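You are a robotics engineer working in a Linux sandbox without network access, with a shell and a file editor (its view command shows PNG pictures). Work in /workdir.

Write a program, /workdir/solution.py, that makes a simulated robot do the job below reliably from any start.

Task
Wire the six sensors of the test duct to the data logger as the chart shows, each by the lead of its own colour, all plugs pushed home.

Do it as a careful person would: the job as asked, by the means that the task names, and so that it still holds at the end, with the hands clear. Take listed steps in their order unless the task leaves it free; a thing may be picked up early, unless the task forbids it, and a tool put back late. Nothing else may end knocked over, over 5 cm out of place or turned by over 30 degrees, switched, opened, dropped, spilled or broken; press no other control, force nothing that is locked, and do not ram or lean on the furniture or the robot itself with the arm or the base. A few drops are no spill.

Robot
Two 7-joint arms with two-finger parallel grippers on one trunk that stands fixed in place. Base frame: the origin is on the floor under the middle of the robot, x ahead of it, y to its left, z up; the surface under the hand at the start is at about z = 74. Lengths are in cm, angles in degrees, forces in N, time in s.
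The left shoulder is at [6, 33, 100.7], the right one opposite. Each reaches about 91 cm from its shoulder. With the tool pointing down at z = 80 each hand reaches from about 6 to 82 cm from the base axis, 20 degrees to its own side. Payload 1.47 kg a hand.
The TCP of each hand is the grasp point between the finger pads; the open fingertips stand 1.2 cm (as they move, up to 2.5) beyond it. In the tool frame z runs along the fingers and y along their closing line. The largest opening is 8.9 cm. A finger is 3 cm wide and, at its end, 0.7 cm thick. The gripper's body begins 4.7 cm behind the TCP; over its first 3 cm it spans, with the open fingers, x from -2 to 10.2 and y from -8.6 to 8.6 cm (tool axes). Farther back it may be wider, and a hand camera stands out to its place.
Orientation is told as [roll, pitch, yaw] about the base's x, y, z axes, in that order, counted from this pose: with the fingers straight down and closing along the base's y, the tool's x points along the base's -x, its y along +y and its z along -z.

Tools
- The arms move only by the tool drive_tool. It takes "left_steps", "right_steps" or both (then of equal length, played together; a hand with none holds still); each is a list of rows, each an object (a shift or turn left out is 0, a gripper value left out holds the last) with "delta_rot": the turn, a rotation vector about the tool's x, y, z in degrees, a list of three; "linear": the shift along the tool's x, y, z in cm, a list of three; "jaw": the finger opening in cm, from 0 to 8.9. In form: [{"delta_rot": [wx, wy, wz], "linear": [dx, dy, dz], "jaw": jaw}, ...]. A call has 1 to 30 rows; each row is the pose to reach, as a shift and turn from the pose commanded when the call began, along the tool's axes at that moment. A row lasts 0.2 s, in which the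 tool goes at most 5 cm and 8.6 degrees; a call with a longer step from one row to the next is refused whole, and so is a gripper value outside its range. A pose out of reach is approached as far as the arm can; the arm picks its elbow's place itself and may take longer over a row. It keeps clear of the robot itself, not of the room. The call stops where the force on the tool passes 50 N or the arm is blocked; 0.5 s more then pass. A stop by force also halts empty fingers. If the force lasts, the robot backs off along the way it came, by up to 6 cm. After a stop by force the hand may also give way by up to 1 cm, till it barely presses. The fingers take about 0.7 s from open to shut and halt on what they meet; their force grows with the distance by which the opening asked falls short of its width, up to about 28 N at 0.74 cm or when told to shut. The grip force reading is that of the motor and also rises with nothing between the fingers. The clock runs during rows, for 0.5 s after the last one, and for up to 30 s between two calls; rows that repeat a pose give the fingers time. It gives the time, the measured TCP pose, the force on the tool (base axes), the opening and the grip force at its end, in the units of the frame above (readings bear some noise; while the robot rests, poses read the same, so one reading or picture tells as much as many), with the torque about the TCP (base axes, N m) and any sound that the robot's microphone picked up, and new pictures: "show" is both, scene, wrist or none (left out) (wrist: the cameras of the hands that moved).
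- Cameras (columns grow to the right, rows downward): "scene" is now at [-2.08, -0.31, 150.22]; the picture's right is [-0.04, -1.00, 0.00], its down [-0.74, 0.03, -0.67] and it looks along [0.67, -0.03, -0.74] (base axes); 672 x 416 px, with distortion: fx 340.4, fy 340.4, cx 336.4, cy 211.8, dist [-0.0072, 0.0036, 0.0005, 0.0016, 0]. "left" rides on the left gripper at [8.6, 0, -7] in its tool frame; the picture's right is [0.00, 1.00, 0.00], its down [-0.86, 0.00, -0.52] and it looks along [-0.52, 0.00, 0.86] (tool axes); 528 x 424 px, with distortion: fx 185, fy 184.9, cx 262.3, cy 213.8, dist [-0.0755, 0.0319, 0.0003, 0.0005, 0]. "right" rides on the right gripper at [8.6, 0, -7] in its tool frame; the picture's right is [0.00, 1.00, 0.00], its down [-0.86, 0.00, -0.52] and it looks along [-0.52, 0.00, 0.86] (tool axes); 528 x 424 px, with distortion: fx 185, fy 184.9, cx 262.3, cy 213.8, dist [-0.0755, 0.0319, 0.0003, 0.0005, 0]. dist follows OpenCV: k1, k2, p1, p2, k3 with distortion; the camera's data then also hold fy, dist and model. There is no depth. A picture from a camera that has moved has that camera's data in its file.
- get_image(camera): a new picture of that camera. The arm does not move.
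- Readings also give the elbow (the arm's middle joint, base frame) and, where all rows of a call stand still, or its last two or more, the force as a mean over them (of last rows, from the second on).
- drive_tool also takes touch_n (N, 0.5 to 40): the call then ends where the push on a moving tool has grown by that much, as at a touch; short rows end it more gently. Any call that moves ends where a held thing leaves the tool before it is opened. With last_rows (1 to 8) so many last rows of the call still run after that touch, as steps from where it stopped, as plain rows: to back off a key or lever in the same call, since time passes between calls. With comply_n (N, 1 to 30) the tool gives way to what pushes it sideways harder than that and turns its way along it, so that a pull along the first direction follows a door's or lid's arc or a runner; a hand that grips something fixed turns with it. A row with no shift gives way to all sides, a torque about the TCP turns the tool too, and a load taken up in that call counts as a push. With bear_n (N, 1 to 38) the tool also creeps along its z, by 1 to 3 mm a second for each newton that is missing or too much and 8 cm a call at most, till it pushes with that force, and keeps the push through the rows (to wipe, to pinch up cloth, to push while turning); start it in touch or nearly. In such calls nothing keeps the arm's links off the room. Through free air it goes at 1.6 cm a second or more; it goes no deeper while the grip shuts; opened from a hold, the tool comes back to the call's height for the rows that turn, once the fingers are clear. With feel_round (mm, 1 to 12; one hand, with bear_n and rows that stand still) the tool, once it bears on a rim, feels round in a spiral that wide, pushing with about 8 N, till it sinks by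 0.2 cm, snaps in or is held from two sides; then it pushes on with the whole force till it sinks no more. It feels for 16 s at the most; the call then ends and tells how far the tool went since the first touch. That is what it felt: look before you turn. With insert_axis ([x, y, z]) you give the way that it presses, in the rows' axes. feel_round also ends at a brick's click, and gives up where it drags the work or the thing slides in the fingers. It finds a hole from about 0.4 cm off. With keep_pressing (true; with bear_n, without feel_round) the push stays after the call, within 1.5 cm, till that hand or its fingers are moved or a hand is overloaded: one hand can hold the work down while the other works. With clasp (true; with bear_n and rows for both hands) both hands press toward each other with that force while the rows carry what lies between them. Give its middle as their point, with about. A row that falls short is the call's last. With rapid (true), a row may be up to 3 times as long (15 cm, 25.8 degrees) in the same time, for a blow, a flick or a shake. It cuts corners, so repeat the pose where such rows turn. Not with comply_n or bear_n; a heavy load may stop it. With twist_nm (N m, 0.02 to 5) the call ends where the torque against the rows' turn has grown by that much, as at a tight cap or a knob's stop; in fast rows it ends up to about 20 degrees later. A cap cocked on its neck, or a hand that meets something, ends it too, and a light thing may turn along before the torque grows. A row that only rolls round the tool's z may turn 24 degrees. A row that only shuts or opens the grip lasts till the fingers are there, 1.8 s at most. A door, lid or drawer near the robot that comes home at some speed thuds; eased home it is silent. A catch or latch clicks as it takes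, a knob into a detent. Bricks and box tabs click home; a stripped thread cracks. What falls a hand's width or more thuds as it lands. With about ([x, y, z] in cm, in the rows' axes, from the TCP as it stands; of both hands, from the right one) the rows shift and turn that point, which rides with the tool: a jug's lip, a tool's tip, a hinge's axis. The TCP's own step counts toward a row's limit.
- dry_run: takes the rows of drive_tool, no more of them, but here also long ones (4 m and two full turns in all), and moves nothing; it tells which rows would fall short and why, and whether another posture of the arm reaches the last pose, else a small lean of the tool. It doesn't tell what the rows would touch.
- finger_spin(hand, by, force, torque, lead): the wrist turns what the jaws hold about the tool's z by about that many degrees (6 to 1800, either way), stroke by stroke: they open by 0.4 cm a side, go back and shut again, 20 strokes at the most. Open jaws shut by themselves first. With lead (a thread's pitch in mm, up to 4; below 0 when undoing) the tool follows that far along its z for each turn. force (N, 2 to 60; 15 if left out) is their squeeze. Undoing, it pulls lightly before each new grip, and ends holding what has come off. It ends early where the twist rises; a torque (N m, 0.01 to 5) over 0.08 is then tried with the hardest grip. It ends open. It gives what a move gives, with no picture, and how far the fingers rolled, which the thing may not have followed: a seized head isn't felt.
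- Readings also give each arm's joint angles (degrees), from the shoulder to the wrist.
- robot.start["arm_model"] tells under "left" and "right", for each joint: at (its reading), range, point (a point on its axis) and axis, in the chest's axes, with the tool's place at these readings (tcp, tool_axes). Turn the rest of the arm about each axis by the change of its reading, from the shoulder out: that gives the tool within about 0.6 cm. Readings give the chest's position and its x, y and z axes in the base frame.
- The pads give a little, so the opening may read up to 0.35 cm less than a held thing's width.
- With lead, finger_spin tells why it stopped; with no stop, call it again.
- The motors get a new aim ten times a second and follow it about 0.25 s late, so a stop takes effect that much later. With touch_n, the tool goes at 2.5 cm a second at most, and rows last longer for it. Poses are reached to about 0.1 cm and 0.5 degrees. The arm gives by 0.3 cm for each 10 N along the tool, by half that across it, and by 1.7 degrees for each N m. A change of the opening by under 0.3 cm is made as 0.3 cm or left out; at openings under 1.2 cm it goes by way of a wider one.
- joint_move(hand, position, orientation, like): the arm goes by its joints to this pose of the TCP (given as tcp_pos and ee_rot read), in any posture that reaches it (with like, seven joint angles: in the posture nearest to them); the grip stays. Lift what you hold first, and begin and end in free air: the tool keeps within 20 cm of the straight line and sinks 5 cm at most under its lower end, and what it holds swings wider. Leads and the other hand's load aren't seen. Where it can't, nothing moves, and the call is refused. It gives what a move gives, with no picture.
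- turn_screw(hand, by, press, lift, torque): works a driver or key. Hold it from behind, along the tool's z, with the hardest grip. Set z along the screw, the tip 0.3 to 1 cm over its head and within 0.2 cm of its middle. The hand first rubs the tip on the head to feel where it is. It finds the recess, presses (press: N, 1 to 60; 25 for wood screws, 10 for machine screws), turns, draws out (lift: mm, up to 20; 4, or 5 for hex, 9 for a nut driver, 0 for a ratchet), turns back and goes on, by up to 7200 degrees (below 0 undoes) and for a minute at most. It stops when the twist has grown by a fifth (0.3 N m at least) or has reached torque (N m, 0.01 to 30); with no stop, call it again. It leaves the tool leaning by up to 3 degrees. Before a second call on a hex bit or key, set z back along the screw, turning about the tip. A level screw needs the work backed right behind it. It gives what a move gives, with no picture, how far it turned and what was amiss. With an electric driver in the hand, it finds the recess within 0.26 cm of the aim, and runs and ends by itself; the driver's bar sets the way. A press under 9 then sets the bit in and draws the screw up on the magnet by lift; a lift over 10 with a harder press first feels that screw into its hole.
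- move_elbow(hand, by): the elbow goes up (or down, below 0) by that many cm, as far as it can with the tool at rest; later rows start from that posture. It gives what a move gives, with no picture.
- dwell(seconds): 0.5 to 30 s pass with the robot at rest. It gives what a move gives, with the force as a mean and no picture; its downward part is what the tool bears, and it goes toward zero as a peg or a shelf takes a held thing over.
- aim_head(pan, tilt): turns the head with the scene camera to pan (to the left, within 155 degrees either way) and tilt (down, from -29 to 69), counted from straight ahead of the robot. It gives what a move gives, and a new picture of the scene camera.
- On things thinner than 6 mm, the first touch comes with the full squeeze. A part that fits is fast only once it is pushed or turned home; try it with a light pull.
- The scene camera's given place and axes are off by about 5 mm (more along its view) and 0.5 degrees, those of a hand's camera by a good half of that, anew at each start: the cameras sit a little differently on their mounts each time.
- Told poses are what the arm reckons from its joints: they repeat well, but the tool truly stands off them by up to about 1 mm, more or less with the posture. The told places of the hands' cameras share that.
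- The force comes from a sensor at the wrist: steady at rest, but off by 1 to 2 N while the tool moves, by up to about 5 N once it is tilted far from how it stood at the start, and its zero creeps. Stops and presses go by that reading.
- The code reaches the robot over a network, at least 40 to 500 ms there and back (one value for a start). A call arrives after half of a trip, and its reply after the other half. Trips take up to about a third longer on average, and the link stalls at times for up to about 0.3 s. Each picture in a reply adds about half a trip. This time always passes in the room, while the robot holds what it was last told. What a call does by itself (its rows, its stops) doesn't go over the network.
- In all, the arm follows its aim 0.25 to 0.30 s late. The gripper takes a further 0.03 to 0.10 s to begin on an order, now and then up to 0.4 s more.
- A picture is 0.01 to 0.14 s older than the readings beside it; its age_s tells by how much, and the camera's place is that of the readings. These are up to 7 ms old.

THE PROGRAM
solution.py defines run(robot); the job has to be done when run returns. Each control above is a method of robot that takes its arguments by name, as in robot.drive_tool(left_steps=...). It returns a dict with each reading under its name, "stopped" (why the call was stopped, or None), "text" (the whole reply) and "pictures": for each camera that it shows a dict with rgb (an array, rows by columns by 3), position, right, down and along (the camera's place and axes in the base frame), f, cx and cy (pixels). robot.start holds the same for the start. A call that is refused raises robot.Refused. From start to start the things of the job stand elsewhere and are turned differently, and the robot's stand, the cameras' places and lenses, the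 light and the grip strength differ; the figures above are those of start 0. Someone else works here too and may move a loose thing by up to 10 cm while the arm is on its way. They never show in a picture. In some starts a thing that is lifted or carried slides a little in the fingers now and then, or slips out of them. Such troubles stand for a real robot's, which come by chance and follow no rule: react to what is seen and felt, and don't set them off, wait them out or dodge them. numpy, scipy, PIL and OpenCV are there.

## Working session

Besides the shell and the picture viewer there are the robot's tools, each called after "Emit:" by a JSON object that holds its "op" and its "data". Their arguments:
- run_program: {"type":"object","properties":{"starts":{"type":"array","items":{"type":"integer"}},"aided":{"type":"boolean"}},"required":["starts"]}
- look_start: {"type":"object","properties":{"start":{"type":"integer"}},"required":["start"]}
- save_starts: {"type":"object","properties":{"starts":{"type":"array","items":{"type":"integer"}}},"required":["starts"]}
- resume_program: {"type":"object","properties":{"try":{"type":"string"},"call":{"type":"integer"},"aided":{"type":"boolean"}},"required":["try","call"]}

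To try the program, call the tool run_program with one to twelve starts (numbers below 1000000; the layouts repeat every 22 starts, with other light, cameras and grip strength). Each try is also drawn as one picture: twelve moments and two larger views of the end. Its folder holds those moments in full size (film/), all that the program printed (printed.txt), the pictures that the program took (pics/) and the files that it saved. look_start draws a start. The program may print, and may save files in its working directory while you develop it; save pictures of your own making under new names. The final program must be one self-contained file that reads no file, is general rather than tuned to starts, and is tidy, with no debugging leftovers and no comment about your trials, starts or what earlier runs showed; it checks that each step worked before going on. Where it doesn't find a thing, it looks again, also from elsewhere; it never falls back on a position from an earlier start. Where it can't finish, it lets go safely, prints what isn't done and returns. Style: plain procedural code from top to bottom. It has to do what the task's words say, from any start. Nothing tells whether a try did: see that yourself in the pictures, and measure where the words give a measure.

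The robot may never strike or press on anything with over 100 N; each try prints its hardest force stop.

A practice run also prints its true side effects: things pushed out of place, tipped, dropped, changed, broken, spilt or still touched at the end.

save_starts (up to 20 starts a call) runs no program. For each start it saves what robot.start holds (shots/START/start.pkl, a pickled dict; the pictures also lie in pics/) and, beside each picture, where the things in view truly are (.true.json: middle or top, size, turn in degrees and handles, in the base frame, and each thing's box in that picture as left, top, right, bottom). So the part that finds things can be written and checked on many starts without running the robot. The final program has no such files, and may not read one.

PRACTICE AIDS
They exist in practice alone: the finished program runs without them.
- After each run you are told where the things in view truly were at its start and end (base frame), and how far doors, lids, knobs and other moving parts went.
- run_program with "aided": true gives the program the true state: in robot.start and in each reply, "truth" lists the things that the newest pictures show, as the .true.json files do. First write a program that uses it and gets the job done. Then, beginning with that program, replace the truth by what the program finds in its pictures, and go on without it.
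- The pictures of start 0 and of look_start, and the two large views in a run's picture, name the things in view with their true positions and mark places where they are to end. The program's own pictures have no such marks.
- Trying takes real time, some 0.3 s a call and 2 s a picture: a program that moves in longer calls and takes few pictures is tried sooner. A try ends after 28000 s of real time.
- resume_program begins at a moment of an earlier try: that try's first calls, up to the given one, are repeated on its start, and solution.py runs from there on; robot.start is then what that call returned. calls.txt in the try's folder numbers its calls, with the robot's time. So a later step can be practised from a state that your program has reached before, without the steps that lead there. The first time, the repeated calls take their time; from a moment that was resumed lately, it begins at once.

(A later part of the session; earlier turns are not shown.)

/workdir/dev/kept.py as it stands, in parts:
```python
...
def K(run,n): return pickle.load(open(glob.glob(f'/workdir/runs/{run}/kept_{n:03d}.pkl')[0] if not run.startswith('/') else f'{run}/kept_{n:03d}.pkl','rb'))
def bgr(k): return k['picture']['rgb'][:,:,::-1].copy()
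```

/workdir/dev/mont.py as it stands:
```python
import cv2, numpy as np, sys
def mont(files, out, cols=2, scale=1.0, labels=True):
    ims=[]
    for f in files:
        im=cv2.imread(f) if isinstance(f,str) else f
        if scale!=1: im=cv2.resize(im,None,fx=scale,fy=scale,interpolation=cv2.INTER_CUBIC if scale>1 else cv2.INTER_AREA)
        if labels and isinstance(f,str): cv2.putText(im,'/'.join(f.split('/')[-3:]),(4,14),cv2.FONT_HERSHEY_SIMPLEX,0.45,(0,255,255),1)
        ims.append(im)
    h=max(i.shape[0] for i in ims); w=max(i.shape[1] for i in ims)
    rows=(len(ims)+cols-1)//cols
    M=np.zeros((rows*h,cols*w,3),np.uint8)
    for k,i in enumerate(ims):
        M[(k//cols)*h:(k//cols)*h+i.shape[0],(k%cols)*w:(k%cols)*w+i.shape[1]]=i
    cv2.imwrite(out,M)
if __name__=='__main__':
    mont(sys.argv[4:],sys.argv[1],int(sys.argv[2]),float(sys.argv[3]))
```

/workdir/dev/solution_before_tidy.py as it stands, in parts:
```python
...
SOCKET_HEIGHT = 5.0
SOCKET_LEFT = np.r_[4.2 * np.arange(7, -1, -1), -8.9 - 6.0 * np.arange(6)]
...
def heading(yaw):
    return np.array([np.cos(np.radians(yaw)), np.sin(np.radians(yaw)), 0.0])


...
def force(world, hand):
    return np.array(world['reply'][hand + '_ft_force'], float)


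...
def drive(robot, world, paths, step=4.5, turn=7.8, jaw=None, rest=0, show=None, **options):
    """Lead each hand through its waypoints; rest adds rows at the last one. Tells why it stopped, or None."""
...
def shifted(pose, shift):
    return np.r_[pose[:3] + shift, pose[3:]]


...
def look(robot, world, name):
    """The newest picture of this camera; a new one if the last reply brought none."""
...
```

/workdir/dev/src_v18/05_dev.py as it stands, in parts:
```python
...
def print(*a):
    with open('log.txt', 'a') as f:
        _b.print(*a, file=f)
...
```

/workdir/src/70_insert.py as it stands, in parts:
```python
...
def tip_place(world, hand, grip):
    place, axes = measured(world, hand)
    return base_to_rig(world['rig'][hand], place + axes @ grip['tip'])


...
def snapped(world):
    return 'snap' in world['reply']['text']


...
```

View /tmp/a.png

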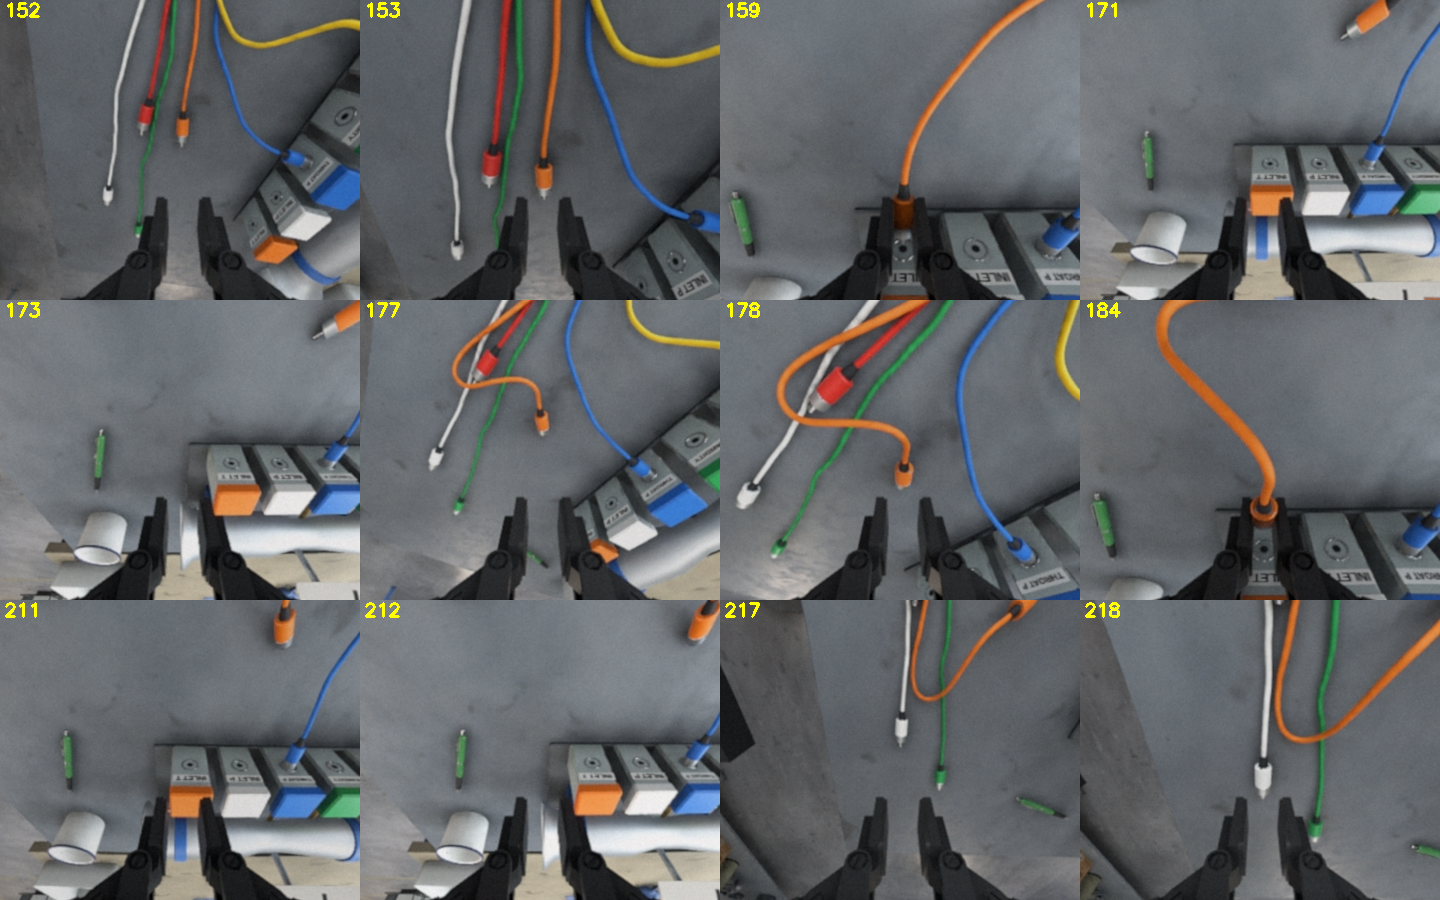

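View /tmp/b.png

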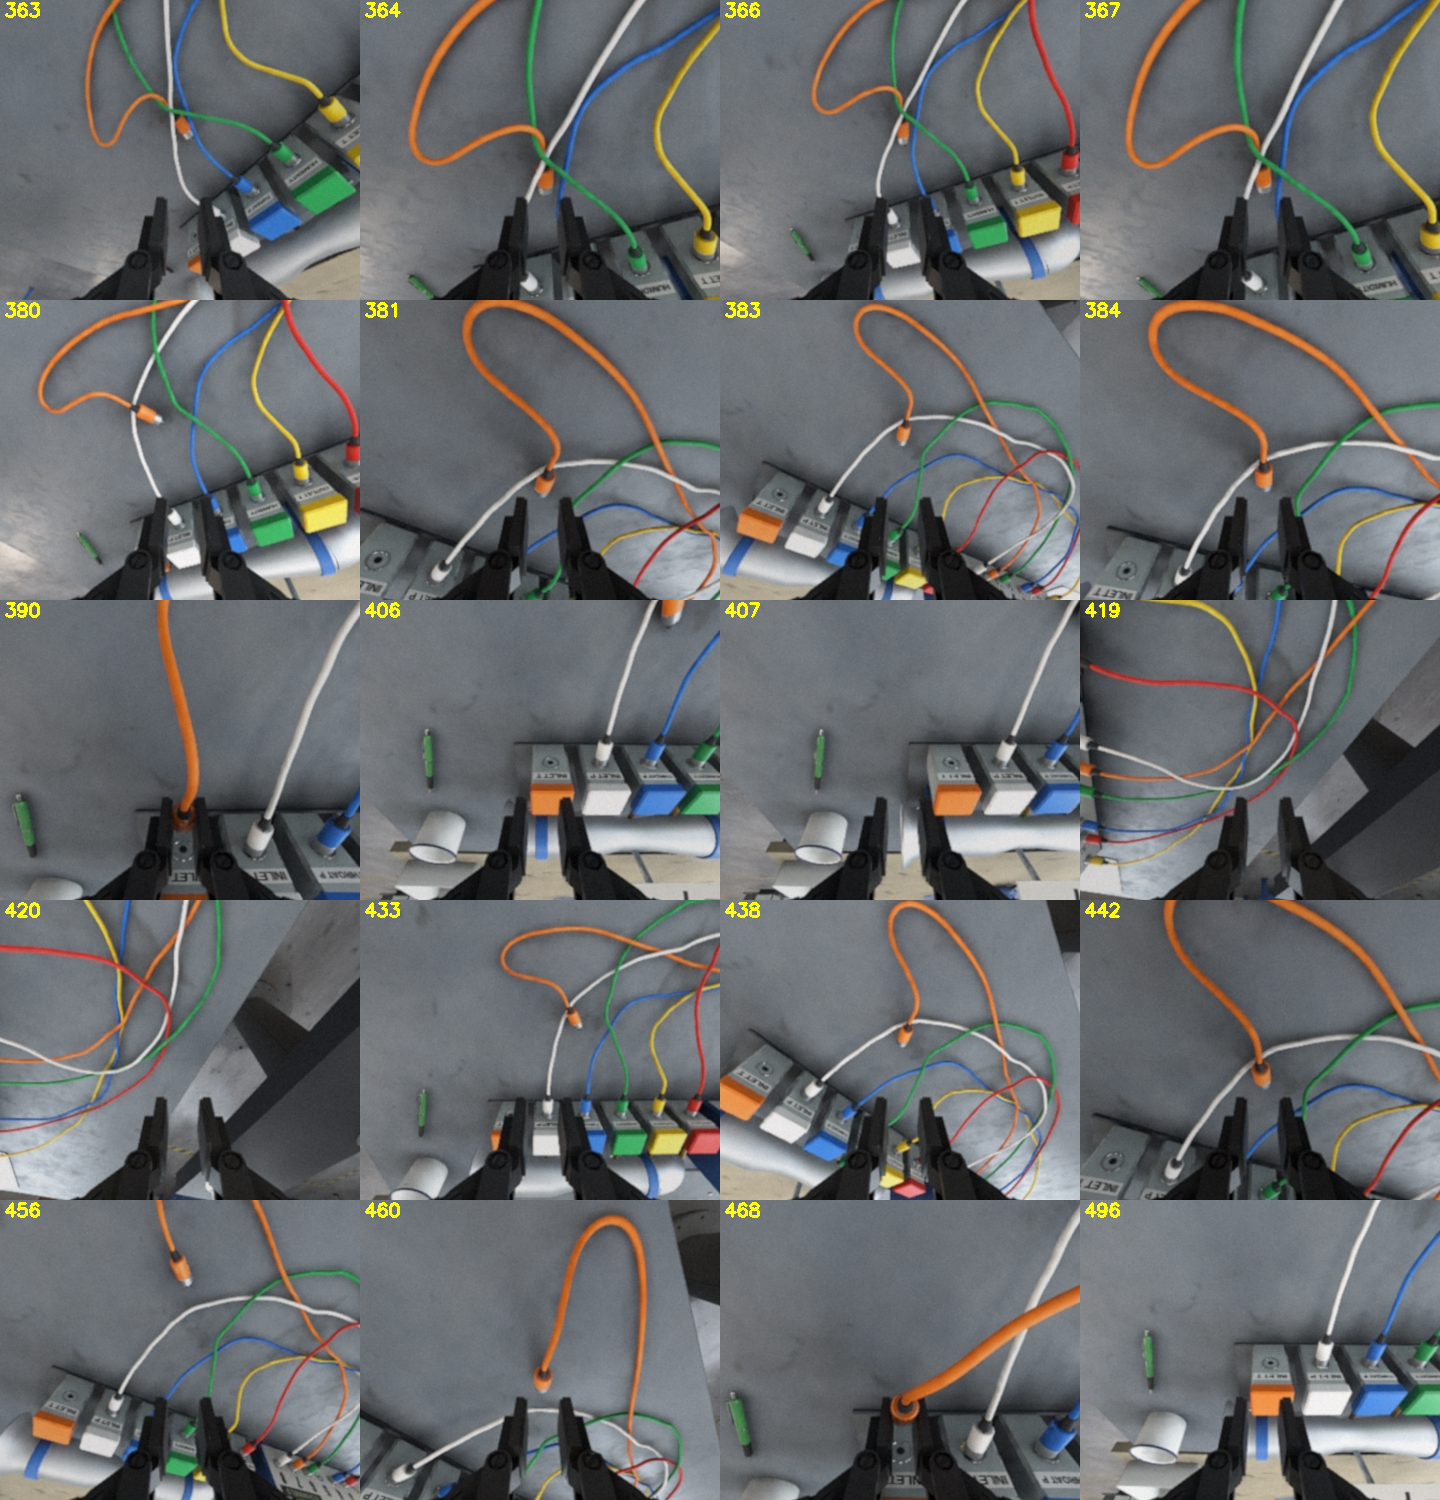

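```bash
cd /workdir && cat src/05_dev.py && cat dev/mkworld.py && cat dev/log2.py && cat src/70_insert.py | grep -n DEV; grep -n DEV src/90_run.py src/60_grasp.py src/20_motion.py src/80_check.py; python3 dev/build.py && sed -n 135,175p runs/022_start129/calls.txt | tr '\n' ';'
```

```text
np.set_printoptions(suppress=True)
import pickle as _pickle, os as _os
_KEPT = []
import builtins as _b
def print(*a):
    with open('log.txt', 'a') as f:
        _b.print(*a, file=f)
def summary(world):
    _b.print('DONE', sum(e['done'] for e in world['ends']), 'tries', sum(e['tries'] for e in world['ends']), 'gaps', [e.get('gap') if e.get('gap') is None else round(float(e['gap']), 2) for e in world['ends']])
def keep(world, name, picture):
    n = len(_KEPT); _KEPT.append(name)
    with open('kept_%03d.pkl' % n, 'wb') as f:
        _pickle.dump({'name': name, 'picture': picture, 'reply': {k: v for k, v in world['reply'].items() if k != 'pictures'},
                      'world': {k: v for k, v in world.items() if k not in ('reply',)}}, f)
    print('  [pic %d %s]' % (n, name))
def trace(world, poses, last):
    r = world['reply']
    for h, p in poses.items():
        q = p[last - 1]
        d, a = pose_error(world, h, q)
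        print('    %.1f %s' % (r['time'], h[0]), ' '.join('%.2f' % v for v in q[:3]), ' '.join('%.0f' % v for v in q[3:]), 'err', ' '.join('%.2f' % v for v in measured(world, h)[0] - q[:3]), '%.1f' % a,
              'F', r[h + '_ft_force'].tolist() if hasattr(r[h + '_ft_force'], 'tolist') else r[h + '_ft_force'], 'w', r[h + '_gripper_width'], 'j', [round(v) for v in r[h + '_joint angles']], (r['stopped'] or '')[:90],
              *[l for l in r['text'].split('\n') if not l.startswith(('left_', 'right_', 'time', 'chest', 'head', 'stopped', 'left joints', 'right joints'))])
# usage: mkworld.py RUN KEPT body.py  -> builds solution.py whose run() starts from that world
import sys; sys.path.insert(0,'/workdir/dev')
from kept import K
import numpy as np, subprocess
w=K(sys.argv[1],int(sys.argv[2]))['world']
def lit(v):
    if isinstance(v,np.ndarray): return 'np.array(%r)'%v.tolist()
    if isinstance(v,dict): return '{'+', '.join('%s: %s'%(lit(k),lit(x)) for k,x in v.items())+'}'
    if isinstance(v,list): return '['+', '.join(map(lit,v))+']'
    if isinstance(v,tuple): return '('+', '.join(map(lit,v))+',)'
    if isinstance(v,np.generic): return repr(v.item())
    return repr(v)
main=open('/workdir/src/90_run.py').read()
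main+='\n\ndef run(robot):\n    world = %s\n    world["reply"] = robot.start\n    world["styles"] = {}\n    for hand in HANDS:\n        adopt_measured(world, hand)\n'%lit(w)
main+=''.join('    '+l for l in open(sys.argv[3]))
open('/tmp/main.py','w').write(main)
subprocess.run(['python3','/workdir/dev/build.py','/tmp/main.py'])
# very short log: one token per action
import sys,re
for run in sys.argv[1:]:
    t=open('/workdir/runs/%s/log.txt'%run).read(); out=[]
    for b in re.split(r'(?m)^(?=NEXT)',t)[1:]:
        L=b.split('\n'); h=L[0].split(); toks=[]; pic=None
        for l in L[1:]:
            w=l.split()
            if not w: continue
            if l.startswith('    '):
                if 'stopped' in l and 'force on the tool changed' not in l: toks.append('STOP('+l[l.index('stopped'):].split(':',1)[-1][:28].strip()+')')
                continue
            if w[0]=='[pic' and pic is None: pic=w[1]
            elif w[0]=='locate' and l.rstrip().endswith('[]'): toks.append('L0')
            elif w[0]=='grasp': toks.append('G'+('None' if w[1]=='None' else '')+(w[-1][1:4] if float(w[-1])>0.02 else ''))
            elif w[0]=='touched': toks.append('t'+w[1]) if float(w[1])>0.2 else 0
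            elif w[0]=='width': toks.append('w'+w[1]) if not 1.35<float(w[1])<1.5 else 0
            elif w[0] in('tow','tug'): toks.append(w[0]+w[1][1:]+('(None)' if l.endswith('None') else ''))
            elif w[0]=='pinched': toks.append('p%s/%s'%(w[1],w[2]))
            elif w[0] in('rake','nudge'): toks.append(w[0])
            elif w[0]=='probe': toks.append('pr')
            elif w[0]=='seated': toks.append('OK')
            elif w[0] in ('haul','reseat','search'): toks.append(' '.join(w))
        if toks!=['G','pr','OK']: out.append('  %s %s%s #%s: %s'%(h[1],h[2],h[3],pic,' '.join(toks)))
    print(run); print('\n'.join(out))
42:    print('  face', round(face, 2), force(world, hand), bool(touched))  # DEV
53:        print('  probe', spot.round(2), round(sunk, 2), force(world, hand))  # DEV
71:        print('  push', base_to_rig(world['rig'][hand], measured(world, hand)[0]).round(2), force(world, hand), snapped(world))  # DEV
104:    look(robot, world, hand)  # DEV
108:        print('  seated', hand, socket, found.round(2))  # DEV
src/90_run.py:101:            print('NEXT', round(world['reply']['time']), end['colour'], 'edge', plug['pose'].round(1), round(plug['score'], 2), len(pairs))  # DEV
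src/90_run.py:121:            print('NEXT', round(world['reply']['time']), end['colour'], 'hang', lefts[across.argmax()], round(across.max(), 2))  # DEV
src/90_run.py:137:            print('NEXT', round(world['reply']['time']), end['colour'], end['socket'], plug['pose'].round(1), round(plug['score'], 2), len(pairs))  # DEV
src/90_run.py:176:    summary(world)  # DEV
src/60_grasp.py:113:    print('  rake', spot.round(1), needed, (length * way).round(1))  # DEV
src/60_grasp.py:151:    print('  tug' if len(spots) == 1 else '  tow', pose.round(1), shift)  # DEV
src/60_grasp.py:157:    print('  pinched', round(height, 2), width)  # DEV
src/60_grasp.py:199:        print('  nudge', costs.round(2), along, round(height, 2))  # DEV
src/60_grasp.py:227:    print('  grasp', None if pose is None else pose.round(2), 'beside', round(float(read_view(view, view['busy'], plug['pose'], patch((-1.8, 1.5), (1.0, 1.7), 0.14)).mean()), 3))  # DEV
src/60_grasp.py:232:    print('  touched', round(touched, 2), 'crowded', crowded)  # DEV
src/60_grasp.py:238:    print('  width', width, force(world, hand))  # DEV
src/60_grasp.py:303:            print('  haul', hand, round(crossing, 1))  # DEV
src/20_motion.py:72:        trace(world, poses, last)  # DEV
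src/20_motion.py:143:                print('  posture', hand, world['reply'][hand + '_joint angles'], world['reply']['stopped'])  # DEV
src/20_motion.py:155:    keep(world, name, picture)  # DEV
src/80_check.py:13:    print('  check', end['colour'], end['socket'], round(gaps[scores.argmax()], 2), round(scores.max(), 2))  # DEV
src/80_check.py:25:        end['gap'] = gap  # DEV
src/80_check.py:45:        print('  reseat', round(gap, 2), home, tip_place(world, hand, grip).round(2))  # DEV
135 227.2 s drive_tool;136 228.5 s drive_tool;137 230.9 s drive_tool;138 234.5 s drive_tool;139 236.4 s drive_tool;140 237.7 s drive_tool;141 239.1 s drive_tool;142 242.3 s drive_tool;143 246.0 s drive_tool;144 247.3 s drive_tool;145 250.0 s drive_tool;146 250.1 s get_image;147 250.6 s dry_run;148 253.0 s drive_tool;149 254.9 s drive_tool;150 255.8 s drive_tool;151 256.7 s drive_tool;152 259.0 s drive_tool;153 259.8 s drive_tool;154 261.1 s drive_tool;155 264.7 s drive_tool;156 265.6 s drive_tool;157 269.4 s drive_tool;158 271.0 s drive_tool;159 274.6 s drive_tool;160 278.5 s drive_tool;161 282.3 s drive_tool;162 286.2 s drive_tool;163 290.2 s drive_tool;164 294.6 s drive_tool;165 298.9 s drive_tool;166 302.7 s drive_tool;167 306.9 s drive_tool;168 310.8 s drive_tool;169 315.2 s drive_tool;170 320.2 s drive_tool;171 323.1 s drive_tool;172 326.1 s drive_tool;173 328.4 s drive_tool;174 330.3 s drive_tool;175 331.7 s drive_tool;
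```

View /tmp/orange_022.png

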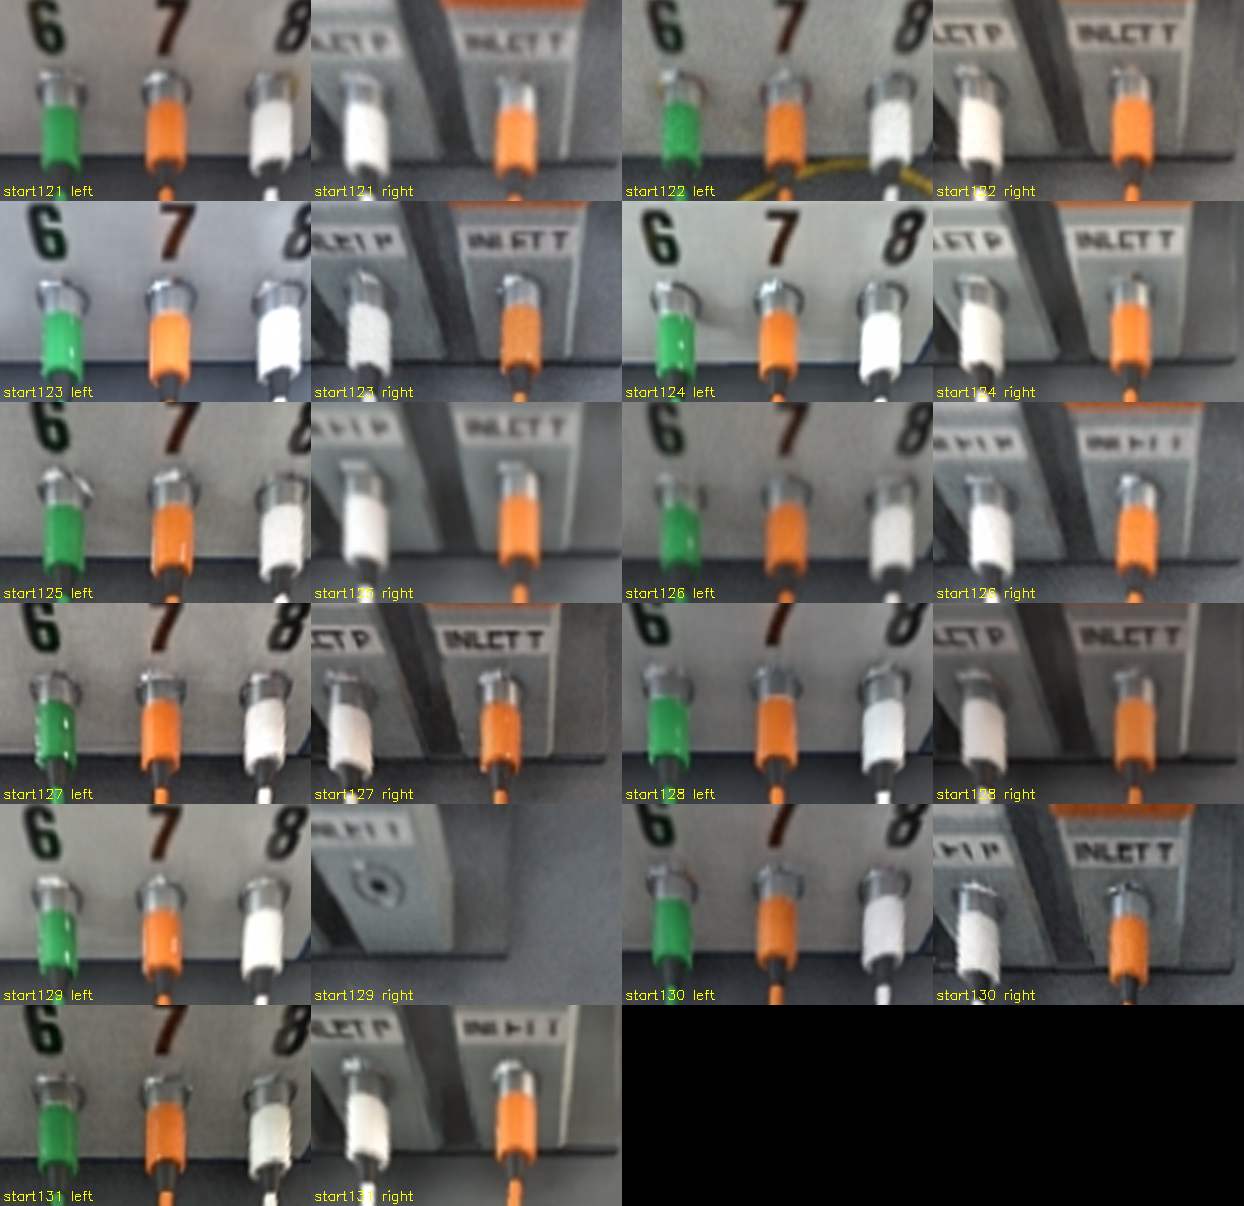

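Emit:
{"op": "run_program", "data": {"starts": [129], "aided": true}}

```text
start 129: the program ran to its end; ended at 490 s after 309 calls; force stops 0; side effects: none; picture: runs/023_start129/film.png
truly, at the start (base frame, cm): red lead middle [41.7, 10.5, 74.4]; red plug middle [36.8, 45.7, 74.7], turned -171.0 degrees; red plug middle [45.7, -24.7, 74.7], turned 1.0 degrees; yellow lead middle [57.4, 6.8, 74.3]; yellow plug middle [56.9, 43.3, 74.7], turned -179.0 degrees; yellow plug middle [58.0, -29.8, 74.7], turned 1.0 degrees; green lead middle [43.2, -9.6, 74.3]; green plug middle [31.1, 25.3, 74.5], turned 22.0 degrees; green plug middle [49.0, -46.4, 74.7], turned -173.0 degrees; blue lead middle [60.0, -0.1, 74.3]; blue plug middle [59.7, 35.7, 74.7], turned 0.0 degrees; blue plug middle [60.3, -35.9, 74.7], turned -6.0 degrees; white lead middle [44.3, -3.5, 74.4]; white plug middle [42.1, 32.3, 74.7], turned 17.0 degrees; white plug middle [42.5, -39.8, 74.7], turned -179.0 degrees; orange lead middle [53.1, 13.7, 74.3]
truly, at the end (base frame, cm): red lead middle [46.8, 10.5, 76.0]; red plug middle [64.4, 25.9, 78.9], turned -82.0 degrees; red plug middle [64.5, -4.0, 79.0], turned -90.0 degrees; yellow lead middle [51.5, 8.0, 75.6]; yellow plug middle [64.5, 34.3, 79.0], turned 88.0 degrees; yellow plug middle [64.4, -10.0, 79.0], turned -90.0 degrees; green lead middle [46.2, -2.0, 75.9]; green plug middle [64.3, 13.3, 79.0], turned -88.0 degrees; green plug middle [64.3, -16.0, 78.9], turned -96.0 degrees; blue lead middle [49.7, 1.8, 75.7]; blue plug middle [64.4, 21.7, 79.0], turned -83.0 degrees; blue plug middle [64.4, -22.0, 79.0], turned 89.0 degrees; white lead middle [47.4, -9.0, 75.8]; white plug middle [64.5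, 4.9, 79.0], turned -89.0 degrees; white plug middle [64.5, -28.0, 79.0], turned -92.0 degrees; orange lead middle [49.8, -8.1, 75.8]
DONE 12 tries 13 gaps [0.1, -0.1, -0.15, -0.0, 0.1, 0.2, 0.1, -0.05, -0.05, -0.05, 0.1, -0.0]
```

```bash
cd /workdir && grep -n "get_image" runs/022_start129/calls.txt | tr '\n' ';'; echo; sed -n 122,147p runs/022_start129/calls.txt | tr '\n' ';'; echo; python3 dev/log2.py 023_start129; grep -n "NEXT" runs/023_start129/log.txt; cat dev/kept.py; cat dev/build.py; python3 - <<'EOF'
import sys; sys.path.insert(0,'/workdir/dev')
from kept import K
k=K('023_start129',12)
print(k['world'])
for t in k['reply'].get('truth',[]): print(t)
print(k['reply']['text'])
EOF
```

```text
4:4 12.5 s get_image;13:13 35.1 s get_image;25:25 56.2 s get_image;44:44 85.7 s get_image;64:64 115.3 s get_image;83:83 147.2 s get_image;103:103 176.7 s get_image;123:123 206.2 s get_image;146:146 250.1 s get_image;180:180 342.0 s get_image;201:201 372.4 s get_image;220:220 402.9 s get_image;239:239 434.2 s get_image;258:258 463.7 s get_image;279:279 495.1 s get_image;320:320 563.5 s get_image;366:366 664.3 s get_image;372:372 665.0 s get_image;379:379 679.5 s get_image;381:381 679.9 s get_image;383:383 680.2 s get_image;451:451 878.8 s get_image;453:453 879.3 s get_image;477:477 928.5 s get_image;501:501 978.7 s get_image;
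122 206.1 s drive_tool;123 206.2 s get_image;124 206.7 s dry_run;125 206.8 s dry_run;126 210.2 s drive_tool;127 211.8 s drive_tool;128 212.8 s drive_tool;129 215.2 s drive_tool;130 216.0 s drive_tool;131 217.2 s drive_tool;132 221.5 s drive_tool;133 224.2 s drive_tool;134 225.8 s drive_tool;135 227.2 s drive_tool;136 228.5 s drive_tool;137 230.9 s drive_tool;138 234.5 s drive_tool;139 236.4 s drive_tool;140 237.7 s drive_tool;141 239.1 s drive_tool;142 242.3 s drive_tool;143 246.0 s drive_tool;144 247.3 s drive_tool;145 250.0 s drive_tool;146 250.1 s get_image;147 250.6 s dry_run;
023_start129
  32 greenedge #11: tow p0.07/0.33
  117 yellow9 #21: G STOP(the held thing left the too)
  146 yellow0 #27: G w1.53 pr OK
  206 orange13 #35: G.26 tow p0.04/0.36 G pr OK
33:NEXT 32 green edge [ 31.3  24.2 121. ] 1.52 12
50:NEXT 57 blue 11 [ 60.3 -35.4 -85. ] 1.27 12
80:NEXT 86 blue 3 [59.6 34.4 83.5] 1.24 11
112:NEXT 117 yellow 9 [ 58.1 -29.3 -86.5] 1.05 10
140:NEXT 146 yellow 0 [57.  42.5 86.5] 1.18 10
172:NEXT 176 orange 6 [54.6 50.4 83.5] 1.15 9
203:NEXT 206 orange 13 [ 51.4 -23.6 -77. ] 1.04 8
251:NEXT 255 yellow 9 [ 57.7 -29.  -85. ] 1.1 7
282:NEXT 284 white 12 [ 42.5 -39.3 -87. ] 1.54 6
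313:NEXT 312 white 7 [41.9 31.9 85. ] 1.33 5
345:NEXT 344 green 5 [40.2 25.7 83.5] 1.41 4
375:NEXT 376 green 10 [ 48.8 -46.1 -81.5] 1.26 3
404:NEXT 403 red 2 [36.2 44.7 95. ] 1.24 2
435:NEXT 431 red 8 [ 43.6 -25.3 -57.5] 1.21 1
import pickle,glob,sys,cv2,numpy as np
sys.path.insert(0,'/workdir/dev'); sys.path.insert(0,'/workdir')
from mont import mont
def K(run,n): return pickle.load(open(glob.glob(f'/workdir/runs/{run}/kept_{n:03d}.pkl')[0] if not run.startswith('/') else f'{run}/kept_{n:03d}.pkl','rb'))
def bgr(k): return k['picture']['rgb'][:,:,::-1].copy()
import sys, glob, re
final='final' in sys.argv
main=[a for a in sys.argv[1:] if a.endswith('.py')]
parts=sorted(glob.glob('/workdir/src/[1-8]*.py'))+(main or ['/workdir/src/90_run.py'])
text=''.join(open(p).read() for p in parts)
if final: text=''.join(l for l in text.splitlines(True) if not l.rstrip().endswith('# DEV'))
else: text+='\n\n'+open('/workdir/src/05_dev.py').read()
open('/workdir/solution.py','w').write(text)
{'pose': {'left': array([ 48.01,  59.99, 102.01,  75.  ,   0.  ,   0.  ]), 'right': array([ 47.8       , -59.99      , 101.91      , -75.1010472 ,
         0.29999817,   0.20000274])}, 'rig': {'right': array([65.55522566,  4.74959517, 73.99017833, -0.16393016]), 'left': array([ 6.54005517e+01,  4.77046439e+00,  7.39623725e+01, -2.00665702e-02])}, 'mount': {'right': array([-0.27257958, -0.23157638, -0.23867262, -0.24782782, -0.30323366,
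        0.0247665 ]), 'left': array([-0.06208731, -0.07266597, -0.45576444, -0.22596813,  0.05613401,
        0.2006305 ])}, 'aside': {'left': 0.0, 'right': 0.0}, 'push': 30, 'styles': {('left', 5): {'lean': np.float64(-0.0), 'pitch': -5, 'tip': array([-2.85,  0.  ,  2.  ])}}, 'phantoms': [], 'ends': [{'colour': 'red', 'socket': 2, 'done': False, 'tries': 0, 'rescues': 0}, {'colour': 'red', 'socket': 8, 'done': False, 'tries': 0, 'rescues': 0}, {'colour': 'yellow', 'socket': 0, 'done': False, 'tries': 0, 'rescues': 0}, {'colour': 'yellow', 'socket': 9, 'done': False, 'tries': 0, 'rescues': 0}, {'colour': 'green', 'socket': 5, 'done': False, 'tries': 0, 'rescues': 1}, {'colour': 'green', 'socket': 10, 'done': False, 'tries': 0, 'rescues': 0}, {'colour': 'blue', 'socket': 3, 'done': False, 'tries': 0, 'rescues': 0}, {'colour': 'blue', 'socket': 11, 'done': False, 'tries': 0, 'rescues': 0}, {'colour': 'white', 'socket': 7, 'done': False, 'tries': 0, 'rescues': 0}, {'colour': 'white', 'socket': 12, 'done': False, 'tries': 0, 'rescues': 0}, {'colour': 'orange', 'socket': 6, 'done': False, 'tries': 0, 'rescues': 0}, {'colour': 'orange', 'socket': 13, 'done': False, 'tries': 0, 'rescues': 0}], 'head_error': array([0.64944831, 0.52953561, 0.03762748])}
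{'name': 'red lead', 'centre': [41.8, 10.5, 74.4], 'corners': [[45.6, -22.0, 74.7], [37.3, 43.0, 74.7], [37.3, 43.0, 74.7], [45.6, -22.0, 74.7]], 'top_z': 74.7}
{'name': 'red plug', 'centre': [36.8, 45.7, 74.7], 'size': [1.5, 1.5, 4.0], 'yaw': -171.0, 'tilt': 90, 'foot_top_z': [73.7, 75.7]}
{'name': 'red plug', 'centre': [45.7, -24.8, 74.7], 'size': [1.5, 1.5, 4.0], 'yaw': 1.0, 'tilt': 90, 'foot_top_z': [73.7, 75.7]}
{'name': 'yellow lead', 'centre': [57.4, 6.8, 74.3], 'corners': [[58.0, -27.0, 74.7], [56.9, 40.6, 74.7], [56.9, 40.6, 74.7], [58.0, -27.0, 74.7]], 'top_z': 74.7}
{'name': 'yellow plug', 'centre': [56.9, 43.3, 74.7], 'size': [1.5, 1.5, 4.0], 'yaw': -179.0, 'tilt': 90, 'foot_top_z': [74.0, 75.5]}
{'name': 'yellow plug', 'centre': [58.0, -29.8, 74.7], 'size': [1.5, 1.5, 4.0], 'yaw': 1.0, 'tilt': 90, 'foot_top_z': [74.0, 75.5]}
{'name': 'green lead', 'centre': [45.9, -10.1, 74.5], 'corners': [[48.7, -44.4, 74.7], [42.5, 23.4, 74.8], [42.5, 23.4, 74.8], [48.7, -44.4, 74.7]], 'top_z': 74.9}
{'name': 'green plug', 'centre': [40.9, 25.6, 74.7], 'size': [1.5, 1.5, 4.0], 'yaw': 31.0, 'tilt': 89, 'foot_top_z': [73.7, 75.7]}
{'name': 'green plug', 'centre': [49.0, -47.1, 74.7], 'size': [1.5, 1.5, 4.0], 'yaw': -173.0, 'tilt': 90, 'foot_top_z': [73.7, 75.7]}
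{'name': 'blue lead', 'centre': [60.0, -0.1, 74.3], 'corners': [[60.3, -33.1, 74.7], [59.7, 32.9, 74.7], [59.7, 32.9, 74.7], [60.3, -33.1, 74.7]], 'top_z': 74.7}
{'name': 'blue plug', 'centre': [59.7, 35.7, 74.7], 'size': [1.5, 1.5, 4.0], 'yaw': 0.0, 'tilt': 90, 'foot_top_z': [74.0, 75.5]}
{'name': 'blue plug', 'centre': [60.3, -35.9, 74.7], 'size': [1.5, 1.5, 4.0], 'yaw': -6.0, 'tilt': 90, 'foot_top_z': [74.0, 75.5]}
{'name': 'white lead', 'centre': [44.3, -3.5, 74.4], 'corners': [[42.5, -37.0, 74.7], [43.0, 29.7, 74.7], [43.0, 29.7, 74.7], [42.5, -37.0, 74.7]], 'top_z': 74.7}
{'name': 'white plug', 'centre': [42.1, 32.3, 74.7], 'size': [1.5, 1.5, 4.0], 'yaw': 17.0, 'tilt': 90, 'foot_top_z': [73.7, 75.7]}
{'name': 'white plug', 'centre': [42.5, -39.8, 74.7], 'size': [1.5, 1.5, 4.0], 'yaw': -179.0, 'tilt': 90, 'foot_top_z': [73.7, 75.7]}
{'name': 'orange lead', 'centre': [53.1, 13.7, 74.3], 'corners': [[54.4, 48.3, 74.7], [54.4, 48.3, 74.7], [51.8, -20.9, 74.7], [51.8, -20.9, 74.7]], 'top_z': 74.7}
time: 56.9
left_tcp_pos: [48.01, 59.99, 102.01]
left_ee_rot: [0.0, 0.0, 75.0]
left_ft_force: [0.2, 0.0, 0.1]
left_wrist_torque: [-0.02, 0.01, 0.0]
left_gripper_width: 2.13
left_grip_force: 0.0
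left_joint angles: [-100.0, 58.4, 105.8, 98.7, -56.0, 98.6, -99.2]
left_elbow: [6.79, 57.71, 117.29]
right_tcp_pos: [47.89, -59.95, 101.9]
right_ee_rot: [0.2, 0.1, -75.0]
right_ft_force: [0.0, -0.2, 0.0]
right_wrist_torque: [0.03, 0.0, 0.01]
right_gripper_width: 8.88
right_grip_force: 0.0
right_joint angles: [-101.0, 57.4, 105.3, 99.4, -55.0, 97.4, -99.6]
right_elbow: [6.39, -57.48, 117.61]
chest position: [-0.01, 0.01, 100.7]
chest axes: [[1.0, 0.0001, 0.0], [-0.0001, 1.0, 0.0], [0.0, 0.0, 1.0]]
head pan, tilt: [-3.7, 53.7]
```

```bash
cd /workdir && cat > /tmp/body.py <<'EOF'
print(robot.start['text'])
_b.print(robot.start['text'])
rig = world['rig']['right']
_b.print('tip', tip_place(world, 'right', {'tip': np.array([-2.85, 0, 2.0])}) - [0, SOCKET_LEFT[13], SOCKET_HEIGHT])
world['reply'] = robot.dwell(seconds=1)
_b.print(force(world, 'right'), world['reply']['right_wrist_torque'])
look(robot, world, 'right')
inward = heading(rig[3])
for k in range(6):
    drive(robot, world, {'right': [shifted(world['pose']['right'], (0.9 if k == 0 else 0.2) * inward)]}, step=0.2, rest=1)
    _b.print(force(world, 'right'), world['reply']['right_wrist_torque'], snapped(world), tip_place(world, 'right', {'tip': np.array([-2.85, 0, 2.0])}) - [0, SOCKET_LEFT[13], SOCKET_HEIGHT])
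    if snapped(world) or -force(world, 'right') @ inward > 40:
        break
look(robot, world, 'right')
EOF
python3 dev/mkworld.py 023_start129 12 /tmp/body.py
```

```text
(no output)
```

Emit:
{"op": "resume_program", "data": {"try": "022_start129", "call": 136, "aided": true}}

```text
start 129: the program ran to its end; ended at 234 s after 6 calls; force stops 0; side effects: lg orange lead b is still touched; picture: runs/024_start129/film.png
truly, at the start (base frame, cm): red lead middle [41.7, 10.5, 74.4]; red plug middle [36.8, 45.7, 74.7], turned -171.0 degrees; red plug middle [45.7, -24.7, 74.7], turned 1.0 degrees; yellow lead middle [57.4, 6.8, 74.3]; yellow plug middle [56.9, 43.3, 74.7], turned -179.0 degrees; yellow plug middle [58.0, -29.8, 74.7], turned 1.0 degrees; green lead middle [43.2, -9.6, 74.3]; green plug middle [31.1, 25.3, 74.5], turned 22.0 degrees; green plug middle [49.0, -46.4, 74.7], turned -173.0 degrees; blue lead middle [60.0, -0.1, 74.3]; blue plug middle [59.7, 35.7, 74.7], turned 0.0 degrees; blue plug middle [60.3, -35.9, 74.7], turned -6.0 degrees; white lead middle [44.3, -3.5, 74.4]; white plug middle [42.1, 32.3, 74.7], turned 17.0 degrees; white plug middle [42.5, -39.8, 74.7], turned -179.0 degrees; orange lead middle [53.1, 13.7, 74.3]
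truly, at the end (base frame, cm): red lead middle [41.8, 10.5, 74.4]; red plug middle [36.8, 45.7, 74.7], turned -171.0 degrees; red plug middle [45.7, -24.9, 74.7], turned -1.0 degrees; yellow lead middle [50.7, 9.0, 75.6]; yellow plug middle [64.5, 34.3, 79.0], turned -89.0 degrees; yellow plug middle [64.4, -10.0, 79.0], turned 104.0 degrees; green lead middle [45.2, -10.0, 74.4]; green plug middle [40.7, 27.0, 74.7], turned 14.0 degrees; green plug middle [49.1, -47.2, 74.7], turned -172.0 degrees; blue lead middle [50.3, 0.3, 75.8]; blue plug middle [64.5, 21.7, 79.0], turned -87.0 degrees; blue plug middle [64.4, -22.0, 79.0], turned 88.0 degrees; white lead middle [43.4, -3.4, 74.5]; white plug middle [42.1, 33.0, 74.7], turned 9.0 degrees; white plug middle [42.5, -39.8, 74.7], turned -179.0 degrees; orange lead middle [50.2, -7.6, 75.5]
time: 228.5
left_tcp_pos: [47.7, 59.94, 102.18]
left_ee_rot: [-0.1, -0.3, 75.2]
left_ft_force: [0.0, 0.0, 0.0]
left_wrist_torque: [0.01, 0.0, 0.0]
left_gripper_width: 2.07
left_grip_force: 0.0
left_joint angles: [-100.2, 59.5, 106.9, 99.2, -57.0, 99.5, -98.4]
left_elbow: [6.59, 58.02, 116.91]
right_tcp_pos: [63.02, -34.05, 80.89]
right_ee_rot: [0.1, -3.1, 0.0]
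right_ft_force: [-31.8, -1.6, 5.8]
right_wrist_torque: [-0.03, 0.57, -0.06]
right_gripper_width: 1.41
right_grip_force: 27.5
right_joint angles: [-56.9, 59.9, 72.6, 102.1, -64.0, 66.6, -144.1]
right_elbow: [24.51, -52.09, 114.0]
right joints allow a turn about the tool's z of: [360.0, -30.0]
chest position: [-0.09, 0.0, 100.69]
chest axes: [[1.0, 0.0, 0.0009], [0.0, 1.0, 0.0], [-0.0009, 0.0, 1.0]]
head pan, tilt: [-3.7, 53.7]
tip [0.5297598  0.1052524  0.05687599]
[-31.7  -1.6   5.6] [-0.04, 0.59, -0.06]
[-36.5  -2.4   3.2] [-0.05, 0.82, -0.03] False [ 1.09689832  0.14850057 -0.12907837]
[-36.2  -2.7   3.6] [-0.01, 0.83, -0.08] False [ 1.3637184   0.11414784 -0.15419151]
[-40.4  -2.9   4. ] [-0.02, 0.81, -0.11] False [ 1.36042574  0.11413842 -0.1592989 ]
```

```bash
cd /workdir && python3 - <<'EOF'
import sys; sys.path.insert(0,'/workdir/dev')
from kept import K, bgr
import cv2, numpy as np
ims=[cv2.imread('runs/022_start129/pics/%s_right.png'%n) for n in ('044','091','159','184')]+[bgr(K('024_start129',i)) for i in (0,1)]
ims=[cv2.resize(i[180:320,200:330],None,fx=3.6,fy=3.6,interpolation=cv2.INTER_CUBIC) for i in ims]
cv2.imwrite('/tmp/a.png',np.vstack([np.hstack(ims[:3]),np.hstack(ims[3:])]))
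for t in K('024_start129',0)['reply'].get('truth',[]):
    if 'orange' in t['name']: print(t)
EOF
python3 - <<'EOF'
import glob,re,numpy as np
# forces at the pushes in this start
t=open('/workdir/runs/023_start129/log.txt').read()
for l in t.split('\n'):
    if l.startswith(('NEXT','  face','  probe','  push','  seated')): print(l)
EOF
```

```text
{'name': 'orange lead', 'centre': [50.2, -7.6, 75.5], 'corners': [[61.1, -34.0, 78.0], [61.6, 9.1, 79.0], [46.2, 11.0, 75.1], [53.7, -29.8, 75.9]], 'top_z': 79.0}
NEXT 32 green edge [ 31.3  24.2 121. ] 1.52 12
NEXT 57 blue 11 [ 60.3 -35.4 -85. ] 1.27 12
  face 0.27 [ 0.6 -0.2  0.3] True
  probe [0. 0.] 0.39 [-7.   0.6 -0.1]
  push [ -1.97 -26.87   7.38] [-8.8  0.2  0.5] True
  seated right 11 [ 1.06  0.05 -0.01]
NEXT 86 blue 3 [59.6 34.4 83.5] 1.24 11
  face 0.16 [ 1.1 -1.  -0.3] True
  probe [0. 0.] 0.31 [-10.3   2.5   3.1]
  push [-2.35 16.73  7.38] [-17.3   3.6   5.2] False
  push [-2.01 16.73  7.34] [-14.5   3.1   4.3] True
  seated left 3 [ 0.97 -0.04  0.02]
NEXT 117 yellow 9 [ 58.1 -29.3 -86.5] 1.05 10
NEXT 146 yellow 0 [57.  42.5 86.5] 1.18 10
  face 0.24 [-0.3 -0.1 -2.6] True
  probe [-0.02  0.  ] 0.3 [-9.9  1.2 -3.3]
  push [-2.27 29.38  7.  ] [-19.4   2.6   0.1] False
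  push [-1.85 29.4   7.  ] [-15.6   2.   -1.3] True
  seated left 0 [ 1.12  0.01 -0.08]
NEXT 176 orange 6 [54.6 50.4 83.5] 1.15 9
  face 0.25 [ 1.5 -0.1 -0.4] True
  probe [-0.  0.] 0.18 [-9.8  3.5  0. ]
  push [-2.32  4.21  7.08] [-19.4   7.1   2.7] False
  push [-1.99  4.22  7.05] [-15.3   6.4   1.1] True
  seated left 6 [ 0.95  0.03 -0.04]
NEXT 206 orange 13 [ 51.4 -23.6 -77. ] 1.04 8
  face 0.33 [ 1.5  2.3 -2.2] True
  probe [0.03 0.  ] 0.33 [-7.6  2.  -0.5]
  push [ -1.77 -38.77   7.  ] [-10.5   2.1   0.3] True
  seated right 13 [ 1.12  0.11 -0.05]
NEXT 255 yellow 9 [ 57.7 -29.  -85. ] 1.1 7
  face 0.15 [0.6 0.1 0.5] True
  probe [0.08 0.  ] 0.29 [-8.3 -2.2  2.8]
  push [ -2.34 -14.78   7.08] [-16.7  -5.3   5. ] False
  push [ -1.99 -14.77   7.07] [-15.   -4.5   3.6] True
  seated right 9 [1.01 0.13 0.04]
NEXT 284 white 12 [ 42.5 -39.3 -87. ] 1.54 6
  face 0.26 [ 1.6  0.8 -0.5] True
  probe [0.11 0.  ] 0.19 [-10.8  -1.1   2.1]
  push [ -2.11 -32.74   7.06] [-14.9  -1.6   2.9] False
  push [ -1.91 -32.76   7.08] [-18.2  -2.9   3.4] True
  seated right 12 [1.   0.11 0.01]
NEXT 312 white 7 [41.9 31.9 85. ] 1.33 5
  face 0.27 [ 2.3 -0.5 -1.2] True
  probe [0.02 0.  ] 0.18 [-10.6   4.4   2.2]
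  push [-2.14  0.01  7.08] [-13.8   5.2   4.3] False
  push [-1.99  0.01  7.07] [-16.5   7.3   5.5] True
  seated left 7 [0.98 0.02 0.02]
NEXT 344 green 5 [40.2 25.7 83.5] 1.41 4
  face 0.13 [ 0.2 -0.4 -1.1] True
  probe [0.02 0.  ] 0.39 [-7.6  1.5 -0.8]
  push [-2.12  8.37  7.07] [-10.8   2.7   0.7] True
  seated left 5 [0.93 0.   0.01]
NEXT 376 green 10 [ 48.8 -46.1 -81.5] 1.26 3
  face 0.3 [ 1.8  1.  -0.3] True
  probe [0.11 0.  ] 0.18 [-9.9 -1.9  2.1]
  push [ -2.12 -20.79   7.06] [-13.1  -3.2   3.2] True
  seated right 10 [0.85 0.12 0.01]
NEXT 403 red 2 [36.2 44.7 95. ] 1.24 2
  face 0.29 [ 1.7  0.1 -0.2] True
  probe [0.01 0.  ] 0.21 [-11.4   2.3   0.9]
  push [-2.29 20.98  7.05] [-18.9   4.    3.3] False
  push [-1.92 20.99  7.03] [-16.5   3.6   2.2] True
  seated left 2 [ 1.04  0.02 -0.08]
NEXT 431 red 8 [ 43.6 -25.3 -57.5] 1.21 1
  face -0.0 [ 0.1  0.  -0.1] True
  probe [0.12 0.  ] 0.64 [-5.  -2.4  0.2]
  push [-2.19 -8.77  7.14] [-12.2  -5.4   2.5] False
  push [-1.95 -8.76  7.16] [-11.9  -5.4   2.2] False
  push [-1.79 -8.74  7.14] [-13.4  -5.7   2.5] True
  seated right 8 [1.2  0.14 0.07]
```

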